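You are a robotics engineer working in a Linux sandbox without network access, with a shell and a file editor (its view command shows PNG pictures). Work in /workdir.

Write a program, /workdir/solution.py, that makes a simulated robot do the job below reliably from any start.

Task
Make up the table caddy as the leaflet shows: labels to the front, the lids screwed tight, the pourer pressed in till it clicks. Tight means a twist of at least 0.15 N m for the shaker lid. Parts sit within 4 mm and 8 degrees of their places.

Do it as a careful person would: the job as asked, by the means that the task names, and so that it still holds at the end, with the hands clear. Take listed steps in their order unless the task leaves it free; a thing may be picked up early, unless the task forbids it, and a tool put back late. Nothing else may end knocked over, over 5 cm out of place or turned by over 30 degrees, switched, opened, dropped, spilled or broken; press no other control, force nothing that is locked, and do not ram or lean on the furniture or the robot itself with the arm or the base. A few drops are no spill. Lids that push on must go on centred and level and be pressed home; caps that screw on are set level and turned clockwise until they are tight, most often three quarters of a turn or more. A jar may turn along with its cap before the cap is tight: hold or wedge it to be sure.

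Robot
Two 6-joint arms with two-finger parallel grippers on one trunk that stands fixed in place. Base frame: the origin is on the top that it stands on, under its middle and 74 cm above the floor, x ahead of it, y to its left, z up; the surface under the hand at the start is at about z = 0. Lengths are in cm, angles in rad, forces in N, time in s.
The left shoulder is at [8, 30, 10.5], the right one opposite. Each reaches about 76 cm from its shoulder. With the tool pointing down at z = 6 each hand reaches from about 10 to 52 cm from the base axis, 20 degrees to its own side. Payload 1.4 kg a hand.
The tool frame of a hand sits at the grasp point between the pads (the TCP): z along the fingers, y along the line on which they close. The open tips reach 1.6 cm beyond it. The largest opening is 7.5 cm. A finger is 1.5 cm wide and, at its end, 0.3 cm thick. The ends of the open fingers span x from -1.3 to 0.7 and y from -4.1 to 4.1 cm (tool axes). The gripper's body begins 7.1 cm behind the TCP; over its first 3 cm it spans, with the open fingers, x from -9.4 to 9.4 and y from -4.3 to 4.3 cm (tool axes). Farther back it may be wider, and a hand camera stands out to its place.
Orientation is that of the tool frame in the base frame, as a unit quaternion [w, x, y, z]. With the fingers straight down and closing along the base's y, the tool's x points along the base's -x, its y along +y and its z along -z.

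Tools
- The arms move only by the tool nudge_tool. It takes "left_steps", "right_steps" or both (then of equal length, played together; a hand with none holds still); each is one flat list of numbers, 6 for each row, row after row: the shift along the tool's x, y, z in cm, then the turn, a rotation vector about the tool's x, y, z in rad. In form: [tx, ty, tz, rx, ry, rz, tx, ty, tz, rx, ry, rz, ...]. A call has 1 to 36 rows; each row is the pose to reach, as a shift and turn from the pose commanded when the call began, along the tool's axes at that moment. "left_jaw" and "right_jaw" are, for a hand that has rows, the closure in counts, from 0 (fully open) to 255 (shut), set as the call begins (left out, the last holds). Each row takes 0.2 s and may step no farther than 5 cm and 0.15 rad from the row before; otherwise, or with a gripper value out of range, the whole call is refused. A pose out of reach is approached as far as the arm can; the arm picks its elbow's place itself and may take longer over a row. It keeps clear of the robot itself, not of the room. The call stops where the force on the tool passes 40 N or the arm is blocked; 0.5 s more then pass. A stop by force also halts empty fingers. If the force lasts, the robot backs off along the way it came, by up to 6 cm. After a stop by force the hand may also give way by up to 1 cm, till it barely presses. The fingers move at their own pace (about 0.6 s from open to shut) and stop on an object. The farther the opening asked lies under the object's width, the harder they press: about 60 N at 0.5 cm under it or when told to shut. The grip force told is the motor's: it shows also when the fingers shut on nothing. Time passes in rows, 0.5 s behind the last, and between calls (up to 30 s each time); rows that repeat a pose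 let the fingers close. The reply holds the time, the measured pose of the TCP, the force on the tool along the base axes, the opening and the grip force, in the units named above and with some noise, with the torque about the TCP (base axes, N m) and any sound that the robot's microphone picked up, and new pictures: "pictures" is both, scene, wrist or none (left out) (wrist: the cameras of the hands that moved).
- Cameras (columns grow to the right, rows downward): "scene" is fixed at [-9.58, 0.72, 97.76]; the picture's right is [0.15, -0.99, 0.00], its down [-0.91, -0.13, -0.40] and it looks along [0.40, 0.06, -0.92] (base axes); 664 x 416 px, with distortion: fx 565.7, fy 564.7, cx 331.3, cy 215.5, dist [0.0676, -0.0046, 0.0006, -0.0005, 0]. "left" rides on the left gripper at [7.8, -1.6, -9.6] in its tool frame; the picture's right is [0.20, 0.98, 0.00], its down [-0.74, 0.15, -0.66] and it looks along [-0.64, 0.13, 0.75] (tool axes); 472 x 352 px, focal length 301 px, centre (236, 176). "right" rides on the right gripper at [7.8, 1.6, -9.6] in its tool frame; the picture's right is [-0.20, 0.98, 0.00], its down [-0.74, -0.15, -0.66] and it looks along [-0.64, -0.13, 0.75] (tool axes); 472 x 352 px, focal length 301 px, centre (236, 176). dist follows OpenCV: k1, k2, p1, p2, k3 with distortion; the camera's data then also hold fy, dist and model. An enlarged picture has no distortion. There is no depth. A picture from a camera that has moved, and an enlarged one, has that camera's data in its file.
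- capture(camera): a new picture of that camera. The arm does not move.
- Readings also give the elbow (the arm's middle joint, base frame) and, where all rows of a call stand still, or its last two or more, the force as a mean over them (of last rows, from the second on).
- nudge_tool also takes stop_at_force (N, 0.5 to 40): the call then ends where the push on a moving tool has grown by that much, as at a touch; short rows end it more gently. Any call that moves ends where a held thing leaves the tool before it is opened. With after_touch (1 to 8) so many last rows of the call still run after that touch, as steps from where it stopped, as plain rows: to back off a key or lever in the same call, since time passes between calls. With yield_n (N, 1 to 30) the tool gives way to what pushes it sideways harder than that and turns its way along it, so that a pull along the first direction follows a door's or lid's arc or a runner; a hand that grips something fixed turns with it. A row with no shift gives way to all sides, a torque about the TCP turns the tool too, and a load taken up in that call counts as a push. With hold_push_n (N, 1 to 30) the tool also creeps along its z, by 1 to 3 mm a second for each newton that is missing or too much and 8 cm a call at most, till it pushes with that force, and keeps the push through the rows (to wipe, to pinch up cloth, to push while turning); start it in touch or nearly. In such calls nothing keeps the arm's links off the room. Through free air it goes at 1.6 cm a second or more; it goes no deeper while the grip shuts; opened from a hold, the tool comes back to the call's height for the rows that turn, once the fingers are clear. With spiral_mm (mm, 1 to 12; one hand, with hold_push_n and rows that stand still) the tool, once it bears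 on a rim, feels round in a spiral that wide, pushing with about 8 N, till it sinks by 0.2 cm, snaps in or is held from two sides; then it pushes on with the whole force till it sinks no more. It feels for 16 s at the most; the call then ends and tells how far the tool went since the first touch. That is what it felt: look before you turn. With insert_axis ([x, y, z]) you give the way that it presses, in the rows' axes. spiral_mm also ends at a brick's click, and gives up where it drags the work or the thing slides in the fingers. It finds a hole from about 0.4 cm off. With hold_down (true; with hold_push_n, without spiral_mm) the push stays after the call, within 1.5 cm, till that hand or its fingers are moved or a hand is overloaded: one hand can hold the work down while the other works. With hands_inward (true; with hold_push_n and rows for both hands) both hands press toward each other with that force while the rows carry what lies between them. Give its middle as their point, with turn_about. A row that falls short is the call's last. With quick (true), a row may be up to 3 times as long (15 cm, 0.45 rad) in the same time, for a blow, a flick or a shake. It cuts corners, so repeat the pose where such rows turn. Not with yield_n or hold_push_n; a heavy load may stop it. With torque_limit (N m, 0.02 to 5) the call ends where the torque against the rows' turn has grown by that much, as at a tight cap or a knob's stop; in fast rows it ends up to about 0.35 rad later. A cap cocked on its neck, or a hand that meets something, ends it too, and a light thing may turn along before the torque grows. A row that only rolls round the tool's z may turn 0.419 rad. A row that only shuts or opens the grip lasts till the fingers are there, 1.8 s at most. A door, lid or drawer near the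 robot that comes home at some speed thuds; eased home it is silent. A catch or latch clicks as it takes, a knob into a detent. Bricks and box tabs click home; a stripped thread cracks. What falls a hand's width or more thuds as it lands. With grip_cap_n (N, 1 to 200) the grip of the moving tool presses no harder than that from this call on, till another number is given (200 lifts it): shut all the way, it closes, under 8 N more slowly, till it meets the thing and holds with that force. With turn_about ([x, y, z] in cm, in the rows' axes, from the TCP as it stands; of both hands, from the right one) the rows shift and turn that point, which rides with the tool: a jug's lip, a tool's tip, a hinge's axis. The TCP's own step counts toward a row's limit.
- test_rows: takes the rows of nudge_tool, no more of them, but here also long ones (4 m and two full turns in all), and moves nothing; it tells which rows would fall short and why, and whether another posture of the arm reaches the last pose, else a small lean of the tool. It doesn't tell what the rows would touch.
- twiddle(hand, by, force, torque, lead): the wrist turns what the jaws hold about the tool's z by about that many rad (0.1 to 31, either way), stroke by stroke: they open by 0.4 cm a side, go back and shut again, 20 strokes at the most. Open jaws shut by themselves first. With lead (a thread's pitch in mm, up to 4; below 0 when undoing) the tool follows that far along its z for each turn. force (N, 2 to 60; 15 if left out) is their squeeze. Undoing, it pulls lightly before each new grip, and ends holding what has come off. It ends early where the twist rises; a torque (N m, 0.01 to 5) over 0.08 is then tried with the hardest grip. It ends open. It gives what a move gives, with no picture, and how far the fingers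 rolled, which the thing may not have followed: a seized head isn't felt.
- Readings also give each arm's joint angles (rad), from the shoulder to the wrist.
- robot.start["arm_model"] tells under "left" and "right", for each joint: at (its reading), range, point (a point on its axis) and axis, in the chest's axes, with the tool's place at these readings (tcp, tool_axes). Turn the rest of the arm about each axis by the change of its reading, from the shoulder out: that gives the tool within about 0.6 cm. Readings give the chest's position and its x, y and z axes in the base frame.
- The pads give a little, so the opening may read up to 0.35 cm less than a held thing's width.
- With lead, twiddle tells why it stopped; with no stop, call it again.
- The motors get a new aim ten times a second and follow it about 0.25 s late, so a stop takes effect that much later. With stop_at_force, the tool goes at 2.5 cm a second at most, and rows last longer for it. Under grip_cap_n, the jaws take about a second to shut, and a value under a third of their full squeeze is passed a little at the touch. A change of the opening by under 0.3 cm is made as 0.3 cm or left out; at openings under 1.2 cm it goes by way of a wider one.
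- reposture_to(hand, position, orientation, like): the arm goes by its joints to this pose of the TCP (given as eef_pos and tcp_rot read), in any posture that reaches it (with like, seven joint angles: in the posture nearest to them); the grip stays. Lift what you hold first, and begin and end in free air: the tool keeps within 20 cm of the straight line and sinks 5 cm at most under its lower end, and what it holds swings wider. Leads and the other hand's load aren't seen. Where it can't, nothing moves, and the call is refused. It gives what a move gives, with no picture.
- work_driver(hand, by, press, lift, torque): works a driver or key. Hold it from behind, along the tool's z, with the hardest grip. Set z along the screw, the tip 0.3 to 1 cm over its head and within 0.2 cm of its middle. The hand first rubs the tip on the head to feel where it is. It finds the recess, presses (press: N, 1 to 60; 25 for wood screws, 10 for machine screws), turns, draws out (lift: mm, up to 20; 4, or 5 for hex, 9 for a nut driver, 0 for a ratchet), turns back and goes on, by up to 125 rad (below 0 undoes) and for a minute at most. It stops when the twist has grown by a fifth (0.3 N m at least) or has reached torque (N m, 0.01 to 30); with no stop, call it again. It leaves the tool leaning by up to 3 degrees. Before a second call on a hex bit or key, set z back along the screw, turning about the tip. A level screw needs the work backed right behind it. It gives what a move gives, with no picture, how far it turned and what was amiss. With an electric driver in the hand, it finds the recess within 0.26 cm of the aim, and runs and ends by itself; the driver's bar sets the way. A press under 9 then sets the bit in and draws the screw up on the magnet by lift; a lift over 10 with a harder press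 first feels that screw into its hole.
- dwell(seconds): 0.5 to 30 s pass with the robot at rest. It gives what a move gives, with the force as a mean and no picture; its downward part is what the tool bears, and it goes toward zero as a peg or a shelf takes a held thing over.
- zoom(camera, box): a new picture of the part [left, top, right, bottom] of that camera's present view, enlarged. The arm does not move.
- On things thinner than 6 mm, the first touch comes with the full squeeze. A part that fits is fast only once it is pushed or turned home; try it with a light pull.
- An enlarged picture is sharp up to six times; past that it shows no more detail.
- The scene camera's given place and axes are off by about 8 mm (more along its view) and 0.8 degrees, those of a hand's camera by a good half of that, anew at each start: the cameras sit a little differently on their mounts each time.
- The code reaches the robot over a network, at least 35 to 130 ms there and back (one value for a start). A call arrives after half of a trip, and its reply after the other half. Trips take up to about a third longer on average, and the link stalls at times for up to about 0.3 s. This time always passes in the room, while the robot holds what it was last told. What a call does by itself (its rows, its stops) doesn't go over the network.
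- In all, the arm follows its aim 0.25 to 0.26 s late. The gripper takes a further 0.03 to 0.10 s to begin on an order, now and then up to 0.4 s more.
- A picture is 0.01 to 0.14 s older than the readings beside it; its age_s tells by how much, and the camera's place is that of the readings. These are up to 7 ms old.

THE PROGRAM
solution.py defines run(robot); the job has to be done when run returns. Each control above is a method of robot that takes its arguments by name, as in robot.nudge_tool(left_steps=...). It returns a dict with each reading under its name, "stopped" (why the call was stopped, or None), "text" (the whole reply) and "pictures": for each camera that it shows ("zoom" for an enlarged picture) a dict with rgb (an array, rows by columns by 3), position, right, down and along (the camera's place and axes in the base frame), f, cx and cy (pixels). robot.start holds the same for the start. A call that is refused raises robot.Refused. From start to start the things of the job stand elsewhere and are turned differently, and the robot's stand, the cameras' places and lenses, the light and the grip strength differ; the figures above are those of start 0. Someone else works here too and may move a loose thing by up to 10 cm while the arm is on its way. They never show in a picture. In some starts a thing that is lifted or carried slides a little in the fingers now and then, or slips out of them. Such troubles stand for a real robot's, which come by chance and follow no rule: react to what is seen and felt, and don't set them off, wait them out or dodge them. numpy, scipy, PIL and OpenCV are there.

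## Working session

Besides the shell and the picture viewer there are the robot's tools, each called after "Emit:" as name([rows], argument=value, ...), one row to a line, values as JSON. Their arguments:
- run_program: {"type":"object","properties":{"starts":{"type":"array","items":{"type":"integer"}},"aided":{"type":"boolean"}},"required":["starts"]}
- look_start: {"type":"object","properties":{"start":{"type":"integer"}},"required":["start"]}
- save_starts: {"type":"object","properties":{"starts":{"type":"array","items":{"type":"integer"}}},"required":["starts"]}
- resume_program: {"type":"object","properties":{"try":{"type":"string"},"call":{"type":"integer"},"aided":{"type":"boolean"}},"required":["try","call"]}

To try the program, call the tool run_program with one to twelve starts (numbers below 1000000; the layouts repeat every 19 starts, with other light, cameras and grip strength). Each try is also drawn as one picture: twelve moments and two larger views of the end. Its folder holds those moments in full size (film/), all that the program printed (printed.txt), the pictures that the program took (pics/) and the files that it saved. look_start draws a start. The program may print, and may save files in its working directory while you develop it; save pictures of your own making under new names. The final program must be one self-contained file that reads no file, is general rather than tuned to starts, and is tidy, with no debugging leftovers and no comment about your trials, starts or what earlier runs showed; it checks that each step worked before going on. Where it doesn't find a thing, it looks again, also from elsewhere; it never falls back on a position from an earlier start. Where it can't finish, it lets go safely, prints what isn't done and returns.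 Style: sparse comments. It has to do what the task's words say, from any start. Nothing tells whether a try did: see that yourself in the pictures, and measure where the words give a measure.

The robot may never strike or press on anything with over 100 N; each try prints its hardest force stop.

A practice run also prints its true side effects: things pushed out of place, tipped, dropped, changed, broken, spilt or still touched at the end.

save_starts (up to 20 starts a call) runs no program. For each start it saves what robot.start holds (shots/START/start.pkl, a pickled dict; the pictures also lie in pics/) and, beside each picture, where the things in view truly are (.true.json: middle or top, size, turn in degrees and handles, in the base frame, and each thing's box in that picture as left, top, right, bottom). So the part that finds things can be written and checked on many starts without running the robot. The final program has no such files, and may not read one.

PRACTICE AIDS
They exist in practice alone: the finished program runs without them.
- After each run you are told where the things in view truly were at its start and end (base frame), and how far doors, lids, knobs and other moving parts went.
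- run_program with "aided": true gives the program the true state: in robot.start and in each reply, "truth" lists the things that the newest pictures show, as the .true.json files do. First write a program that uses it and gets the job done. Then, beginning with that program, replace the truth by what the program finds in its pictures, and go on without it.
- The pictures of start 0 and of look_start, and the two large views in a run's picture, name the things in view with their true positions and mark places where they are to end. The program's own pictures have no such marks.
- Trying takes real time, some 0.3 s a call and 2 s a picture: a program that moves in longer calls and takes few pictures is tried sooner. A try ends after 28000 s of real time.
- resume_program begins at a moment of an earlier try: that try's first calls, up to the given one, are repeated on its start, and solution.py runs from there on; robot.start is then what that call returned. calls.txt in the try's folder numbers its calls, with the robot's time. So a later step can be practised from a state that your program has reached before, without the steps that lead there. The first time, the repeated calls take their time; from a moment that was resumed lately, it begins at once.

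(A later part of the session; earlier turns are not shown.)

```bash
cd /workdir; for s in 67 69 70; do echo == $s; awk '/INJECT lid/{c=26} c&&c--' runs/041_start$s/lines.txt | grep -v -E "marks|lower| over " | cut -c1-165 | head -32; done
```

```text
== 67
453  INJECT lid [ 28.3 -14.4   8. ] bottom 6.8
455   travel:967 < poise:1926 < cap:2119 < persist:2288
snap trouble456 call 455 MB 622
468    seek lid 0.79 0.65 326 0.71 [ 30. -14.   2.]
468  truly [('er lid', [29.0, 24.4, 1.7], 0), ('er lid', [28.9, 24.5, 5.7], 0), ('er lid', [31.1, 31.2, 1.8], 0), ('er lid', [30.9, 31.2, 5.5], 0), ('er lid', [25.5,
472   caddy at 0.79 345 [ 0.08 -0.01 -0.12] #72 caddy d[ 0.23 -0.06 -0.32] t1/0 y0
475    measure oregano 1 0.68 0.58 120 0.69 #73 oregano d[0.   0.14 0.  ] t0/0 y1
477    measure oregano 2 0.75 0.60 235 0.75 #74 oregano d[0.   0.01 0.  ] t0/0 y1 faced
477  pocketed oregano d[0.   0.01 0.  ] t0/0 y1 faced
479    measure lid 1 0.80 0.72 88 0.76 #75 lid d[0.01 0.01 0.  ] t180/180 y0
481    measure lid 2 0.85 0.70 180 0.84 #76 lid d[0.07 0.04 0.  ] t180/180 y0
481   plan_push:1830 < push:1874 < fetch:2056 < cap:2117 < persist:2288
snap trouble482 call 481 MB 622
488   caddy at 0.76 370 [-0.05 -0.08 -0.09] #77 caddy d[ 0.12 -0.12 -0.29] t2/0 y0
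491    measure oil 1 0.78 0.65 168 0.73 #78 oil d[0.15 0.01 0.  ] t0/0 y1
493    measure oil 2 0.76 0.61 332 0.72 #79 oil d[ 0.1  -0.05  0.  ] t0/0 y1
495    measure oil 3 0.73 0.60 497 0.59 #80 oil d[ 0.12 -0.01  0.  ] t0/0 y1
497    measure lid 1 0.79 0.71 89 0.73 #81 lid d[ 0.01 -0.01  0.  ] t180/180 y0
499    measure lid 2 0.85 0.70 182 0.81 #82 lid d[0.05 0.   0.  ] t180/180 y0
501    measure sign 1 0.86 0.84 86 0.57 #83 sign d[ 0.2   0.2  -0.02] t0/0 y1 faced
503    measure sign 2 0.90 0.83 170 0.57 #84 sign d[ 0.21  0.1  -0.02] t0/0 y1 faced
505    measure pourer 1 0.83 0.75 120 0.65 #85 pourer d[0.01 0.1  0.  ] t0/0 y0
== 69
552  INJECT lid [33.3 21.6 11.5] bottom 10.3
554   travel:967 < poise:1926 < cap:2119 < persist:2288
snap trouble555 call 554 MB 612
566    seek lid 0.61 0.54 184 0.48 [37. 18. 10.] 0.58 0.48 253 0.50 [38. 10. 12.] 0.57 0.45 269 0.61 [41.  6.  8.]
568    measure lid 1 0.55 0.63 107 0.00 #102 BAD lid d[ 5.62 -3.75  0.61] t135/11 y0
570    measure lid 2 0.57 0.61 214 0.00 #103 BAD lid d[ 5.75 -4.09  1.12] t130/11 y0
572    measure lid 3 0.56 0.59 255 0.02 #104 BAD lid d[ 6.73 -4.06  1.39] t130/11 y0
574    measure lid 1 0.56 0.60 88 0.19 #105 BAD lid d[  5.02 -14.13   1.45] t115/11 y0
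576    measure lid 2 0.54 0.54 196 0.18 #106 BAD lid d[  4.84 -13.8    2.13] t134/11 y0
578    measure lid 1 0.46 0.47 87 0.23 #107 BAD lid d[  4.55 -16.07   7.33] t161/91 y0
589    seek lid 0.62 0.44 275 0.78 [31. 36.  2.] 0.56 0.44 360 0.57 [39. 13. 12.] 0.52 0.32 256 0.87 [ 33. -19.   3.]
592    measure lid 1 0.46 0.74 14 0.40 #108 lid d[-0.07  0.07  0.  ] t0/0 y0
594    measure lid 1 0.51 0.42 89 0.57 #109 BAD lid d[ 7.74 -7.27 -0.35] t176/11 y0
597    measure lid 1 0.44 0.27 82 0.86 #110 BAD lid d[3.21 3.46 1.25] t140/0 y0
609    seek lid 0.53 0.41 299 0.57 [32. 66.  2.] 0.48 0.27 233 0.88 [ 27. -33.   3.] 0.47 0.26 270 0.87 [ 24. -32.   2.]
612    measure lid 1 0.47 0.57 76 0.00 #111 BAD lid d[ 1.56 30.2   0.14] t123/0 y0
614    measure lid 2 0.33 0.36 164 0.00 #112 BAD lid d[ 1.56 30.2   0.13] t123/0 y0
625    seek lid 0.52 0.31 340 0.89 [ 24. -32.   2.] 0.50 0.30 331 0.85 [ 24. -31.   3.] 0.49 0.31 304 0.78 [ 26. -28.   5.]
627    measure lid 1 0.46 0.31 60 0.84 #113 BAD lid d[-4.26 -7.77 -0.34] t166/0 y0
629    measure lid 1 0.45 0.31 50 0.83 #114 BAD lid d[-4.26 -7.84 -0.45] t162/0 y0
641  truly [('er lid', [30.7, 26.8, 1.7], 0), ('er lid', [30.4, 26.7, 5.6], 0), ('er lid', [33.1, 21.5, 11.7], 11), ('er lid', [38.8, 20.7, 2.5], 91), ('er lid', [30
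641   seek:1538 < relocate:1606 < relocate:2441 < recover:2274 < persist:2287
snap trouble642 call 641 MB 620
648   caddy at 0.85 365 [ 0.14  0.15 -0.26] #115 caddy d[ 0.27  0.15 -0.46] t1/0 y0
651    measure oil 1 0.72 0.53 157 0.93 #116 oil d[ 0.09 -0.01 -0.09] t90/90 y0 faced
653    measure oil 2 0.71 0.52 319 0.86 #117 oil d[ 0.17 -0.05 -0.09] t90/90 y0 faced
== 70
297  INJECT lid [33.8 33.6 10.7] bottom 9.5
299   travel:967 < poise:1926 < cap:2119 < persist:2288
snap trouble300 call 299 MB 537
311    seek lid 0.62 0.54 187 0.48 [34. 35.  2.] 0.55 0.52 103 0.36 [36. 33.  2.]
313    measure lid 1 0.59 0.51 78 0.67 #44 BAD lid d[-0.11 -0.21 -0.32] t50/90 y0
315    measure lid 1 0.60 0.57 55 0.64 #45 BAD lid d[ 0.46  0.23 -0.56] t41/90 y0
317    measure lid 2 0.62 0.55 126 0.52 #46 BAD lid d[ 0.09  0.15 -0.16] t39/90 y0
328    seek lid 0.80 0.76 138 0.45 [26. -5.  1.] 0.69 0.58 119 0.70 [25. -9.  3.] 0.68 0.57 120 0.69 [25. -9.  3.]
330    measure lid 1 0.82 0.75 70 0.80 #47 lid d[-0.11  0.02  0.  ] t0/0 y0
332    measure lid 1 0.54 0.40 86 0.79 #48 BAD lid d[-2.09 -3.41  1.59] t119/0 y0
334    measure lid 1 0.55 0.41 87 0.83 #49 BAD lid d[-1.75 -3.62  1.53] t116/0 y0
346    seek lid 0.61 0.48 339 0.62 [31. 79.  3.] 0.59 0.44 285 0.66 [ 24. -15.   3.] 0.57 0.37 264 0.90 [ 27. -17.   2.]
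349    measure lid 1 0.40 0.27 88 0.68 #50 BAD lid d[-0.8  30.51  0.47] t138/0 y0
352    measure lid 1 0.52 0.38 80 0.78 #51 BAD lid d[ -2.24 -10.05   0.58] t163/0 y0
354    measure lid 1 0.52 0.37 77 0.84 #52 BAD lid d[ -2.16 -11.56   0.6 ] t114/0 y0
366    seek lid 0.55 0.34 227 0.92 [ 20. -16.   2.] 0.51 0.39 298 0.56 [ 33. -23.   5.] 0.44 0.36 383 0.38 [ 39. -23.   3.]
368    measure lid 1 0.51 0.36 87 0.84 #53 BAD lid d[ -6.57 -10.48   0.5 ] t114/0 y0
370    measure lid 1 0.37 0.33 83 0.37 #54 BAD lid d[  8.08 -17.59   3.27] t135/0 y0
382  truly [('er lid', [30.7, 41.8, 1.7], 0), ('er lid', [30.6, 41.8, 5.5], 0), ('er lid', [33.6, 33.6, 11.0], 11), ('er lid', [33.5, 35.4, 2.2], 90), ('er lid', [30
382   seek:1538 < relocate:1606 < relocate:2441 < recover:2274 < persist:2287
snap trouble383 call 382 MB 544
389   caddy at 0.83 314 [-0.   -0.06 -0.03] #55 caddy d[ 0.08 -0.04 -0.23] t0/0 y-0
392    measure oil 1 0.78 0.67 161 0.67 #56 oil d[-0.17  0.02  0.  ] t0/0 y0
394    measure oil 2 0.77 0.66 309 0.58 #57 oil d[-0.16 -0.02  0.  ] t0/0 y0
630  INJECT lid [25.8 18.6  9.2] bottom 8.2
632   travel:967 < poise:1926 < cap:2119 < persist:2288
snap trouble633 call 632 MB 575
645    seek lid 0.83 0.70 164 0.74 [27. 16.  0.] 0.82 0.74 282 0.47 [27. 16.  2.] 0.63 0.45 298 0.79 [26.  1.  3.]
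647    measure lid 1 0.82 0.74 88 0.75 #107 lid d[0.02 0.01 0.  ] t180/180 y0
649    measure lid 2 0.87 0.72 176 0.82 #108 lid d[ 0.   -0.03  0.  ] t180/180 y0
649  truly [('er lid', [30.7, 41.8, 1.7], 0), ('er lid', [30.6, 41.8, 5.5], 0), ('er lid', [33.6, 33.6, 11.0], 11), ('er lid', [33.5, 35.4, 2.2], 90), ('er lid', [33
652   caddy at 0.83 331 [ 0.01 -0.14  0.01] #109 caddy d[ 0.1  -0.12 -0.19] t1/0 y-0
```

```bash
cd /workdir && ls && wc -l src/*.py
```

```text
dev
pics
runs
shots
solution.py
src
start0
v
   165 src/a_geom.py
   282 src/b_vision.py
   184 src/c_shapes.py
   116 src/d_room.py
   344 src/e_arm.py
    66 src/f_calib.py
   252 src/g_sight.py
   235 src/h_bench.py
   195 src/i_plan.py
   188 src/j_hands.py
   323 src/k_job.py
  2350 total
```

```bash
cd /workdir && cat src/g_sight.py
```

```text
from f_calib import *  # BUILD


# ---------------------------------------------------------------- finding things

LIKELY = 0.6


def ramp(x, zero, one):
    return np.clip((x - zero) / (one - zero), 0, 1)


def raw_tones(shot):
    """Greenness (which warm or cool light leaves alone), warmth and brightness, as logarithms."""
    L = np.log(shot.smooth + 4)
    return np.dstack([L @ np.float32([-0.6, 1, -0.4]), L[..., 0] - L[..., 2], L.mean(2)])


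def usual_tone(shots):
    return np.median(np.concatenate([raw_tones(shot)[shot.covered == 0][::7] for shot in shots]), 0)


def pixels_per_cm(shot):
    return shot.f * max(-shot.T[2, 2], 0.5) / max(shot.eye[2] - 2, 8)


def cue(shot, name):
    """How much each pixel looks like the named thing, from 0 to 1."""
    if name not in shot.cache:
        green, warm, light = np.moveaxis(raw_tones(shot) - shot.arm.tint, 2, 0)
        bright = light - np.median(light[shot.covered == 0][::7])
        plain = ramp(np.abs(green), 0.06, 0.035) * ramp(warm, 0.1, -0.08)
        if name == "cheese":
            like = ramp(green, 0.03, 0.06) * ramp(green, 0.22, 0.17) * ramp(light, -1, -0.4)
            like *= ramp(warm - green, -0.05, 0.03) * ramp(warm, 0.85, 0.65)
        elif name == "chilli":
            like = ramp(green, -0.09, -0.17)
        elif name == "oregano":
            mirroring = ramp(warm - green, 0.32, 0.22) * ramp(light, -0.35, -0.6)
            like = ramp(green, 0.04, 0.1) * np.maximum(ramp(warm - green, 0.06, -0.02), mirroring)
        elif name == "oil":
            like = ramp(green, 0.05, 0.15) * ramp(warm - 2 * green, 0, 0.15) * ramp(light, 0.1, -0.25)
        elif name == "lid":
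            disc = cv2.getStructuringElement(cv2.MORPH_ELLIPSE, (2 * int(0.22 * pixels_per_cm(shot)) + 3,) * 2)
            dots = ramp(cv2.morphologyEx(bright, cv2.MORPH_BLACKHAT, disc), 0.05, 0.2) * plain
            like = ramp(cv2.GaussianBlur(dots, (0, 0), 0.3 * pixels_per_cm(shot)), 0.04, 0.2)
        elif name == "hollow":
            like = plain * (1 - cue(shot, "lid"))
        elif name == "bright":
            like = ramp(bright, -0.3, 0.5)
        else:
            like = plain * ramp(bright, -0.2, -0.55)
        shot.cache[name] = like.astype(np.float16)
    return shot.cache[name]


def votes(name, shots, points, size):
    """How much the shots agree that a blob of the named look lies at each point."""
    total, count = np.zeros(len(points)), np.zeros(len(points))
    for shot in shots:
        open_, sigma = (shot.covered == 0).astype(np.float32), 0.5 * size * pixels_per_cm(shot)
        Q = apply(inv(shot.T), points)
        uv = shot.pixels(Q)
        inside = shot.open_at(uv) & (Q[:, 2] > 3)
        total += inside * shot.at(cv2.GaussianBlur(cue(shot, name) * open_, (0, 0), sigma), uv)
        count += inside * shot.at(cv2.GaussianBlur(open_, (0, 0), sigma), uv)
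    return total / (count + 0.7)


def colour_scores(name, kind, poses, shot):
    """For many poses at once: how much of the thing's coloured part shows its colour, and how much is in view."""
    M = inv(shot.T) @ poses
    Q, normals = apply(M, kind.skin[:, :3]), kind.skin[:, 3:] @ np.swapaxes(M[:, :3, :3], 1, 2)
    uv = shot.pixels(Q)
    area = np.maximum(-(unit(Q) * normals).sum(-1), 0) * shot.open_at(uv) * (Q[..., 2] > 3)
    like = shot.at(cue(shot, name), uv)
    if kind is LID:
        like = np.where(kind.skin[:, 5] < 0, shot.at(cue(shot, "hollow"), uv), like)
    return (area * like).sum(1), area.sum(1)


def appraise(name, kind, poses, shots):
    """Evidence for each of many like poses, from colour and from rough edges."""
    edges = np.sum([edge_scores(kind.shape, poses, shot, max(1, round(0.2 * pixels_per_cm(shot))), 80)
                    for shot in shots], 0)
    colour = np.sum([colour_scores(name, kind, poses, shot) for shot in shots], 0)
    return 2 * edges[0] / (edges[1] + 20) + colour[0] / (colour[1] + 2)


def in_view(shots, p):
    return [shot for shot in shots if apply(inv(shot.T), p)[2] > 3 and shot.open_at(shot.project(p))]


def spread(thing, T, frame, *sigmas):
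    """Information that holds a thing at T, given how far it may shift and turn along the axes of a frame."""
    A = adjoint(inv(frame) @ T)
    return A.T @ stiffness(*sigmas) @ A + np.diag([0] * 5 + [1e5 * thing.kind.round])


def on_table(thing, T, slide, lift, tilt, turn):
    return spread(thing, T, shift(apply(T, thing.kind.heart)), slide, slide, lift, tilt, tilt, turn)


def coloured(thing, fit, shots):
    views = fit.views or [fit.T] * len(shots)
    score, amount = np.sum([colour_scores(thing.name, thing.kind, T[None], shot) for T, shot in zip(views, shots)], 0)[:, 0]
    fit.colour = score / (amount + 1)
    return fit


def merit(fit):
    return fit.score / (fit.amount + 15) + 0.25 * fit.colour


def sure(fit):
    return merit(fit) > 0.76 and fit.support > 0.58 and fit.amount > 200


def plausible(thing, fit, looks):
    """Whether so many close looks bear a fit out: glass by its contents' colour, other things by their edges."""
    if thing.name in PRINT:
        return fit.colour > min(0.12 * looks, 0.3) and merit(fit) > min(0.36 + 0.08 * looks, LIKELY)
    return fit.support > min(0.48 + 0.06 * looks, 0.62)


def track(thing, T, shot, prior):
    """The best fit near T to one close picture. It is tried from several sides, as glass shows each edge twice."""
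    shape, scale = thing.kind.shape, shot.f / norm(shot.eye - apply(T, thing.kind.middle))
    draws = np.random.default_rng(0).normal(size=(1500, 6)) * np.linspace(0, 1.3, 1500)[:, None] ** 0.5
    poses = T @ twist(draws @ np.linalg.inv(np.linalg.cholesky(prior)))
    score, amount = edge_scores(shape, poses, shot, max(1, round(0.08 * scale)))
    marks = shot.project(apply(poses, shape.P[::len(shape.P) // 4])).reshape(len(poses), -1)
    starts = poses[[0] + distinct(marks, score / (amount + 15), 0.4 * scale, 7)]
    widths = np.geomspace(max(0.14 * scale, 2), max(0.04 * scale, 1), 4)

    def worth(fit):
        away = untwist(inv(T) @ fit.T)
        return fit.score / (fit.amount + 15) - 0.004 * away @ prior @ away

    best = max((fit_edges(shape, start, [shot], prior, widths, anchor=T, owner=thing) for start in starts), key=worth)
    return fit_edges(shape, best.T, [shot], prior, widths[[2, 3, 3]], anchor=T, owner=thing)


def fuse(thing, T, shots, floors=()):
    """Joins the fits to several close pictures, each of whose cameras may be a little off."""
    fits = [track(thing, T, shot, on_table(thing, T, 0.4, 0.3, 0.06, 0.1)) for shot in shots]
    doubt = np.linalg.inv(on_table(thing, T, 0.2, 0.2, 0.01, 0.01))
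    weights = [fit.support ** 2 * np.linalg.inv(np.linalg.inv(fit.info + np.eye(6)) + doubt) for fit in fits]
    pull = sum(weight @ untwist(inv(T) @ fit.T) for weight, fit in zip(weights, fits))
    T = T @ twist(np.linalg.solve(sum(weights) + 1e-3 * np.eye(6), pull))
    level = thing.kind.seated(T, floors) if floors else None
    score, amount = np.sum([(fit.score, fit.amount) for fit in fits], 0)
    return coloured(thing, Fit(T if level is None else level, score, amount, views=[fit.T for fit in fits]), shots)


def refit(thing, T, shots, room):
    """Fits a loose thing to all the shots at once, and seats it level if it nearly is."""
    shape, widths = thing.kind.shape, (6, 4, 3, 2, 1.4, 1)
    fit = fit_edges(shape, T, shots, on_table(thing, T, 1, 0.25, 0.1, 0.3), widths, 0.12, owner=thing)
    T = thing.kind.seated(fit.T, room.floors(apply(fit.T, thing.kind.middle)))
    if T is not None:
        seated = fit_edges(shape, T, shots, on_table(thing, T, 1, 0.08, 0.001, 0.3), widths, 0.12, owner=thing)
        fit = seated if seated.support > fit.support - 0.03 else fit
    return coloured(thing, fit, shots)


def examine(thing, spot, shots, room):
    """The best fits among all the ways in which the thing may rest with its coloured part near a spot."""
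    kind, steps, starts, scores = thing.kind, np.arange(-2, 3) * 0.6, [], []
    for R, lift in thing.rests:
        floors, low = room.floors(spot + R @ (kind.middle - kind.heart)), (kind.corners @ R[2]).min() - lift
        floors = floors[:1] if 0.1 < abs(R[2, 2]) < 0.99 else floors
        perch = spot[2] - kind.heart @ R[2] + low
        offsets = grid(steps, steps, np.r_[floors, perch + steps[1:4] if perch > POCKET_FLOOR + 1.2 else []] - low)
        poses = pose(R, offsets + (spot - R @ kind.heart) * (1, 1, 0))
        score = appraise(thing.name, kind, poses, shots)
        starts.append(poses[score.argmax()])
        scores.append(score.max())
    starts = np.array(starts)
    picked = set(np.argsort(scores)[-2:]) | set(distinct(starts[:, :3, 2], scores, 0.25, 5))
    return sorted((refit(thing, starts[i], shots, room) for i in picked), key=merit, reverse=True)


def neck_support(thing, fit, shots):
    """How clearly a jar's neck shows where the fit puts it: this tells the two ends of a lying jar apart."""
    fixed = stiffness(0.01, 0.01, 0.01, 0.001, 0.001, 0.001)
    necks = [fit_edges(thing.kind.neck, T, [shot], fixed, [max(1, 0.04 * shot.f / norm(shot.eye - T[:3, 3]))], owner=thing)
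             for T, shot in zip(fit.views, shots)]
    return (3 + sum(neck.score for neck in necks)) / (10 + sum(neck.amount for neck in necks))


def make_out(thing, shots, room):
    """The best fit to close pictures of a thing that is about where it was thought to be."""
    kind, fits = thing.kind, examine(thing, thing.heart, shots, room)
    starts = [fits[i].T for i in distinct(np.array([f.T[:3, 2] for f in fits]), [merit(f) for f in fits], 0.15, 2)]
    if abs(starts[0][2, 2]) < 0.3:
        heart = apply(starts[0], kind.heart)
        starts.append(shift(heart) @ spin(2, np.pi) @ shift(-heart) @ starts[0])
    fits = [fuse(thing, T, shots, room.floors(apply(T, kind.middle))) for T in starts + [thing.T]]
    return max(fits, key=lambda fit: merit(fit) + (0.4 * neck_support(thing, fit, shots) if thing.name in PRINT else 0))


def search(thing, shots, area, room, ruled_out=()):
    """Fits at the likeliest free places within an area (x0, y0, x1, y1), the best first."""
    kind, fits = thing.kind, []
    heights = np.unique([np.round((kind.heart - kind.corners) @ R[2] + lift + 0.4).max() for R, lift in thing.rests])
    points = grid(np.arange(area[0], area[2], 0.7), np.arange(area[1], area[3], 0.7), heights)
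    above = apply(room["caddy"].T, grid(np.arange(-6, 6, 0.7), np.arange(-17, 17, 0.7), heights[-1] + np.arange(1, 14)))
    above = above[((above[:, :2] > area[:2]) & (above[:, :2] < area[2:])).all(1) & (room.gap(above, thing) < heights[-1] + 1)]
    points = np.r_[points, above]
    points = points[(room.gap(points, thing) > 0.9) & np.all([norm(points - spot, axis=1) > 3 for spot in ruled_out], 0)]
    vote = votes(thing.name, shots, points, kind.blob) - 0.6 * votes(thing.name, shots, points, 3.5 * kind.blob)
    for i in distinct(points, vote, 3.5, 4 if thing.name in PRINT else 10):
        nearest = sorted(in_view(shots, points[i]), key=lambda shot: norm(shot.eye - points[i]) / shot.f)
        if vote[i] > max(0.06, 0.4 * vote.max()) and nearest and not any(map(sure, fits)):
            fit = examine(thing, points[i], nearest[:5], room)[0]
            if room.gap(apply(fit.T, kind.heart[None]), thing) > 0.5:
                fits.append(fit)
    return sorted(fits, key=merit, reverse=True)


def word_match(thing, T, shot):
    """How well the front of a jar at T shows its word; None if that side is not in good view."""
    width, height, ink = PRINT[thing.name]
    ys, zs = np.arange(1.9, -1.91, -0.05), thing.kind.label + np.arange(1.1, -1.11, -0.05)
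    P = apply(T, grid(zs, ys, [-2.33])[:, ::-1])
    uv, way = shot.project(P), shot.eye - P.mean(0)
    plain = shot.open_at(uv[::9]) & shot.clear(P[::9], thing)
    if -unit(way) @ T[:3, 0] < 0.3 or shot.f / norm(way) < 12 or plain.mean() < 0.9:
        return None
    canvas = cv2.putText(np.zeros((120, 600), np.uint8), thing.name.upper(), (20, 90), cv2.FONT_HERSHEY_SIMPLEX, 2.5, 255, 9)
    x, y, w, h = cv2.boundingRect(canvas)
    word = cv2.resize(np.float32(canvas[y:y + h, x:x + w]), (round(20 * width), round(20 * height)), interpolation=cv2.INTER_AREA)
    word = cv2.GaussianBlur(np.pad(word, ((4, 4), (1, 1))), (0, 0), 1.2)
    patch = ink * np.log(shot.sample(shot.smooth, uv.reshape(len(zs), len(ys), 2)).mean(2) + 10)
    patch, word = (cv2.GaussianBlur(a, (0, 0), 0.8) - cv2.GaussianBlur(a, (0, 0), 4) for a in (patch, word))
    return float(cv2.matchTemplate(patch, word, cv2.TM_CCOEFF_NORMED).max())


def read_sides(thing, views, shots):
    """For each side of a jar, the best match with its word; NaN for a side not yet seen."""
    marks = [[word_match(thing, T @ turn, shot) for T, shot in zip(views, shots)] for turn in thing.kind.symmetries]
    return np.array([max((mark for mark in side if mark is not None), default=np.nan) for side in marks])


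def find_large(kind, shots, places, count):
    """Fits of a large thing that stands on the table at one of the places (x, y, turn)."""
    poses = pose(rot(2, places[:, 2]), places * (1, 1, 0))
    score, amount = np.sum([edge_scores(kind.shape, poses, shot, 4, 90) for shot in shots], 0)
    fits = [fit_edges(kind.shape, poses[i], shots, stiffness(2, 2, 0.03, 0.002, 0.002, 0.1), (6, 4, 3, 2, 1.4, 1), 0.1)
            for i in distinct(places, score / (amount + 100), 3.0, count)]
    return sorted(fits, key=lambda fit: -fit.score / (fit.amount + 100))
```

```bash
cd /workdir && cat src/h_bench.py
```

```text
from g_sight import *  # BUILD


# ---------------------------------------------------------------- getting to know the table

PARTS = [("oil", CRUET), ("oregano", SHAKER), ("chilli", SHAKER), ("cheese", SHAKER), ("lid", LID), ("lid", LID),
         ("lid", LID), ("sign", SIGN), ("pourer", POURER)]


class Bench:
    """The two arms and what they have found out."""

    def __init__(self, robot):
        self.robot, self.room = robot, Room()
        self.arms = [Arm(robot, side, self.room) for side in SIDES]
        self.arms[0].other, self.arms[1].other = self.arms[::-1]
        self.caddy = self.calibration = None
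        self.shots, self.awake = [], False

    def use(self, arm):
        if not arm.other.held:
            arm.other.park()
        return arm

    def wake(self, attempt):
        """Calibrates the arms and finds all things, keeping high over the table till then."""
        self.room.things, self.shots = [], []
        self.room.unknown = [slab((14, -75, 0), (70, 75, 16)),
                             slab((0, -75, 0), (20, 75, 32), T=shift((43, 0, 0)) @ spin(1, np.pi / 6))]
        for arm in self.arms:
            arm.errors, arm.margin = ERROR_MEAN.copy(), 2.5
            arm.rise()
            arm.jaws(0)
        for arm in self.arms:
            arm.park()
        self.search_caddy()
        for arm in self.arms:
            self.study_caddy(self.use(arm), 5)
            arm.tint = usual_tone([shot for shot in self.shots if shot.arm is arm])
            self.survey(arm, 6)
        self.take_stock()
        self.room.unknown = []
        for arm in self.arms[::-1]:
            self.study_caddy(self.use(arm), 4)
            arm.margin = 1.3
        self.shots, self.awake = [], True

    def search_caddy(self):
        for y, arm in itertools.product((0, 12, -12), self.arms):
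            points = grid((27, 43), y + np.arange(-24, 25, 6), (3,))
            eyes, seen = self.use(arm).sights(points)
            arm.take_stance(3 * seen.mean(1) + unit(eyes - points.mean(0))[:, 2])
            fit = find_caddy(arm.look())
            if fit.support > 0.68 and fit.amount > 200:
                self.caddy = self.room.add(Thing("caddy", CADDY, fit.T))
                self.calibration = Calibration(self.arms, self.caddy)
                self.calibration.add(self.sight_caddy(arm)[0], fit)
                self.calibration.update()
                x, y = self.caddy.T[:2, 3]
                return self.room.fence(x + 36, y + 63, y - 76)
        raise Trouble("the caddy is not to be seen")

    def sight_caddy(self, arm):
        shot = screen_off(arm.look(), [thing for thing in self.room.things if thing is not self.caddy])
        self.shots.append(shot)
        return shot, lock_on_caddy(shot, self.caddy.T, 0.16 if self.calibration.good(arm) < 3 else 0.04)

    def study_caddy(self, arm, count):
        """Looks at the caddy from postures unlike those so far."""
        points = apply(self.caddy.T, grid((-5, 5), (-14, -5, 5, 14), (3,)))
        tried, goal = [q for q, *_ in self.calibration.sightings[arm]], self.calibration.good(arm) + count
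        for _ in range(2 * count):
            eyes, seen = arm.sights(points)
            far = norm(eyes - points.mean(0), axis=1)
            novelty = np.min([norm((arm.postures - q) * (1.5, 1, 1, 1.5, 1.5, 0.6), axis=1) for q in tried or [arm.q]], 0)
            i = arm.take_stance(novelty - 0.03 * far - 10 * np.maximum(0.75 - seen.mean(1), 0) - (far > 42)
                                - ((eyes[:, 2] - 3) / far < 0.5))
            tried.append(arm.postures[i])
            if self.calibration.add(*self.sight_caddy(arm)):
                self.calibration.update()
            if self.calibration.good(arm) >= goal:
                return
        raise Trouble(f"the {arm.side} arm could not be calibrated")

    # ------------------------------------------------------------ the parts

    def survey(self, arm, count, area=None):
        """Looks over an arm's side of the table, or an area (x0, y0, x1, y1), from where it has been seen least."""
        near, far = sorted(self.caddy.T[1, 3] + arm.sign * np.array([6, 53]))
        x0, y0, x1, y1 = (16, near, 61, far) if area is None else area
        points = grid(np.linspace(x0, x1, 9), np.linspace(y0, y1, 9), (2, 11))
        self.use(arm).jaws(0)
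        for _ in range(count):
            eyes, seen = arm.sights(points)
            cover = sum((shot.open_at(shot.project(points)) & (norm(points - shot.eye, axis=1) < 50)
                         for shot in self.shots), np.zeros(len(points)))
            worth = (seen * ramp(norm(eyes[:, None] - points, axis=2), 70, 35)) @ 0.45 ** cover / (0.45 ** cover).sum()
            novelty = np.min([norm(eyes - shot.eye, axis=1) for shot in self.shots[-4:]] or [eyes[:, 0]], 0)
            arm.take_stance(4 * worth + 0.03 * np.minimum(novelty, 15))
            self.shots.append(arm.look())

    def take_stock(self):
        for shot in self.shots:
            shot.T = shot.arm.tool(shot.q, shot.way) @ shot.arm.mount()
        x, y = self.caddy.T[:2, 3]
        places = grid(np.arange(x + 16, x + 36), np.arange(y - 30, y + 30), np.arange(-2, 3) * 0.05)
        self.room.add(Thing("leaflet", LEAFLET, find_large(LEAFLET, self.shots, places, 4)[0].T))
        boards = []
        for sign in (1, -1):
            places = grid(np.arange(x - 7, x + 7, 0.7), y + sign * np.arange(21, 36, 0.7), np.arange(-4, 5) * 0.05)
            boards.append(self.room.add(Thing("board", BOARD, find_large(BOARD, self.shots, places, 3)[0].T)))
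        grey = min(boards, key=lambda board: votes("bright", self.shots, apply(board.T, grid((-9, 0, 9), (-5, 5), [1])), 2).mean())
        self.room.add(Thing("cup", CUP, grey.T @ shift(CUP_ON_BOARD)))
        for name, kind in PARTS:
            thing = Thing(name, kind, np.eye(4))
            self.seek(thing, (11, y - 52, x + 24, y + 52))
            self.room.add(thing)
            if kind is SIGN and thing.T[2, 2] > 0.9:
                thing.faced = True
                self.room.add(Thing("rest", REST, thing.T @ shift((0, 0, -0.5))))

    def seek(self, thing, area):
        """Finds a thing in the latest pictures, and takes more where they don't show it."""
        last_seen, ruled_out = thing.T, []
        for _ in range(4):
            fits = search(thing, [screen_off(shot, self.room.things) for shot in self.shots], area, self.room, ruled_out)
            say("   seek", thing.name, *("%.2f %.2f %.0f %.2f %s" % (merit(fit), fit.support, fit.amount, fit.colour, fit.T[:3, 3].round()) for fit in fits[:3]))  # DEBUG
            for fit in [fit for fit in fits if merit(fit) > 0.5][:3]:
                thing.T, thing.faced = fit.T, False
                if sure(fit) or self.measure(thing):
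                    return
                ruled_out.append(apply(fit.T, thing.kind.heart))
            thing.T, thing.fallen, area = last_seen, True, self.room.area
            for arm in self.arms:
                self.survey(arm, 2)
        raise Trouble(f"the {thing.name} is not to be found")

    def come_near(self, thing, earlier, unread):
        """Gives a free arm, brought to see a thing from a new side; unread are normals of faces that are still to be seen."""
        points, merits = thing.bounds, {}
        for arm in [arm for arm in self.arms if not arm.held]:
            eyes, seen = arm.sights(np.r_[points, (points + thing.middle) / 2])
            far, way = norm(eyes - thing.middle, axis=1), unit(eyes - thing.middle)
            novelty = np.min([norm(way - unit(shot.eye - thing.middle), axis=1) for shot in earlier] or [far], 0)
            merits[arm] = (4 * seen.mean(1) - 0.04 * np.abs(far - 20) + 1.5 * np.minimum(novelty, 0.9)
                           - 2 * np.abs(way[:, 2] - 0.7) + sum(ramp(way @ n, 0.33, 0.5) for n in unread))
        arm = max(merits, key=lambda arm: np.sort(merits[arm])[-20] + 0.02 * arm.sign * thing.middle[1])
        others = screen_off(arm.lens, self.room.things)

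        def in_sight(i):
            others.T = arm.cameras[1][i]
            return 4 * others.clear((points + thing.middle) / 2 + 0.3 * UP, thing).mean()

        self.use(arm).take_stance(merits[arm], in_sight)
        return arm

    def close_up(self, thing, earlier, unread=(), also=None):
        points = thing.bounds
        more = also.corners if also else 2 * thing.heart - points if abs(thing.T[2, 2]) < 0.3 else points
        return screen_off(self.come_near(thing, earlier, unread).look(np.r_[points, more]), self.room.things)

    def measure(self, thing, label=False):
        """Looks at a thing from two sides or more, if need be till its label's side is known; tells if it is there."""
        shots, unread = [], ()
        for _ in range(6):
            shots.append(self.close_up(thing, shots, unread))
            fit = make_out(thing, shots, self.room)
            say("   measure", thing.name, len(shots), "%.2f %.2f %.0f %.2f" % (merit(fit), fit.support, fit.amount, fit.colour), shot=shots[-1], fits=[(thing, fit.T)])  # DEBUG
            if not plausible(thing, fit, len(shots)) or self.room.taken(thing, fit.T):
                return False
            thing.move_to(fit.T)
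            if label and not thing.faced:
                unread = self.read_label(thing, fit, shots)
            if len(shots) > 1 and merit(fit) > LIKELY + 0.05 and (thing.faced or not len(unread)):
                break
        return True

    def inspect(self, thing):
        for _ in range(3):
            if self.measure(thing, thing.name in PRINT):
                return
            self.relocate(thing)
        raise Trouble(f"the {thing.name} cannot be made out")

    def read_label(self, thing, fit, shots):
        """Turns a jar's frame to its label, if that can be told; gives the sides that may still be looked at."""
        marks = read_sides(thing, [thing.alike(T) for T in fit.views], shots)
        say("   marks", marks)  # DEBUG
        blank = marks < 0.58
        if np.nan_to_num(marks).max() > 0.68 or (blank.sum() == 3 and len(shots) > 2):
            thing.T, thing.faced = thing.T @ spin(2, np.pi / 2 * np.nan_to_num(marks, nan=0.6).argmax()), True
        normals = -(thing.T[:3, :3] @ rot(2, np.arange(4) * np.pi / 2))[:, :, 0]
        return normals[(~blank | blank.all()) & (normals[:, 2] > -0.5)]

    def relocate(self, thing):
        """Looks round for a thing that is not where it was, keeping above wherever it may be."""
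        self.shots, (x, y, _) = [], thing.middle
        for arm in self.arms:
            arm.rise()
        self.room.unknown = [slab((x - 14, y - 14, 0), (x + 14, y + 14, thing.kind.height + CADDY_TOP))]
        area = np.clip((x - 15, y - 15, x + 15, y + 15), self.room.area[:2] * 2, self.room.area[2:] * 2)
        try:
            self.survey(self.arms[int(y < 0)], 4, area)
            self.seek(thing, area)
        finally:
            self.room.unknown = []

    def check_caddy(self):
        """Looks where the caddy stands now. If two looks agree that it has moved, what is in it goes along."""
        points, moves = apply(self.caddy.T, grid((-5, 5), (-16, -6, 6, 16), (3,))), []
        for arm in self.arms[::-1 if points[:, 1].mean() < 0 else 1] * 3:
            self.use(arm).jaws(0)
            eyes, seen = arm.sights(points)
            way = unit(eyes - points.mean(0))
            strange = np.min([norm(arm.postures - q, axis=1) for q, *_ in self.calibration.sightings[arm]], 0)
            arm.take_stance(3 * seen.mean(1) + way[:, 2] - 0.5 * way[:, 0] - 5 * strange + arm.random.random(len(eyes)))
            shot = screen_off(arm.look(), [thing for thing in self.room.things if thing is not self.caddy])
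            fit = lock_on_caddy(shot, self.caddy.T, 0.04)
            fit = fit if fit.support > 0.7 else find_caddy(shot)
            say("  caddy at %.2f %.0f" % (fit.support, fit.amount), fit.T[:3, 3] - self.caddy.T[:3, 3], shot=shot, fits=[(self.caddy, fit.T)])  # DEBUG
            if fit.support < 0.62 or fit.amount < 120:
                continue
            move = pose(rot(2, np.arctan2(fit.T[1, 0], fit.T[0, 0])), fit.T[:3, 3] * (1, 1, 0)) @ inv(self.caddy.T)
            if norm(apply(move, points) - points, axis=1).max() < 0.4:
                return
            for earlier in moves:
                if norm(apply(move, points) - apply(earlier, points), axis=1).max() < 0.7:
                    for thing in [thing for thing in self.room.things if self.in_caddy(thing)]:
                        thing.T = between(earlier, move, [0.5])[0] @ thing.T
                    return
            moves.append(move)
        raise Trouble("the caddy is not to be seen")

    def in_caddy(self, thing):
        return (np.abs(apply(inv(self.caddy.T), thing.middle)[:2]) < CADDY.solids[0].half[:2]).all()
```

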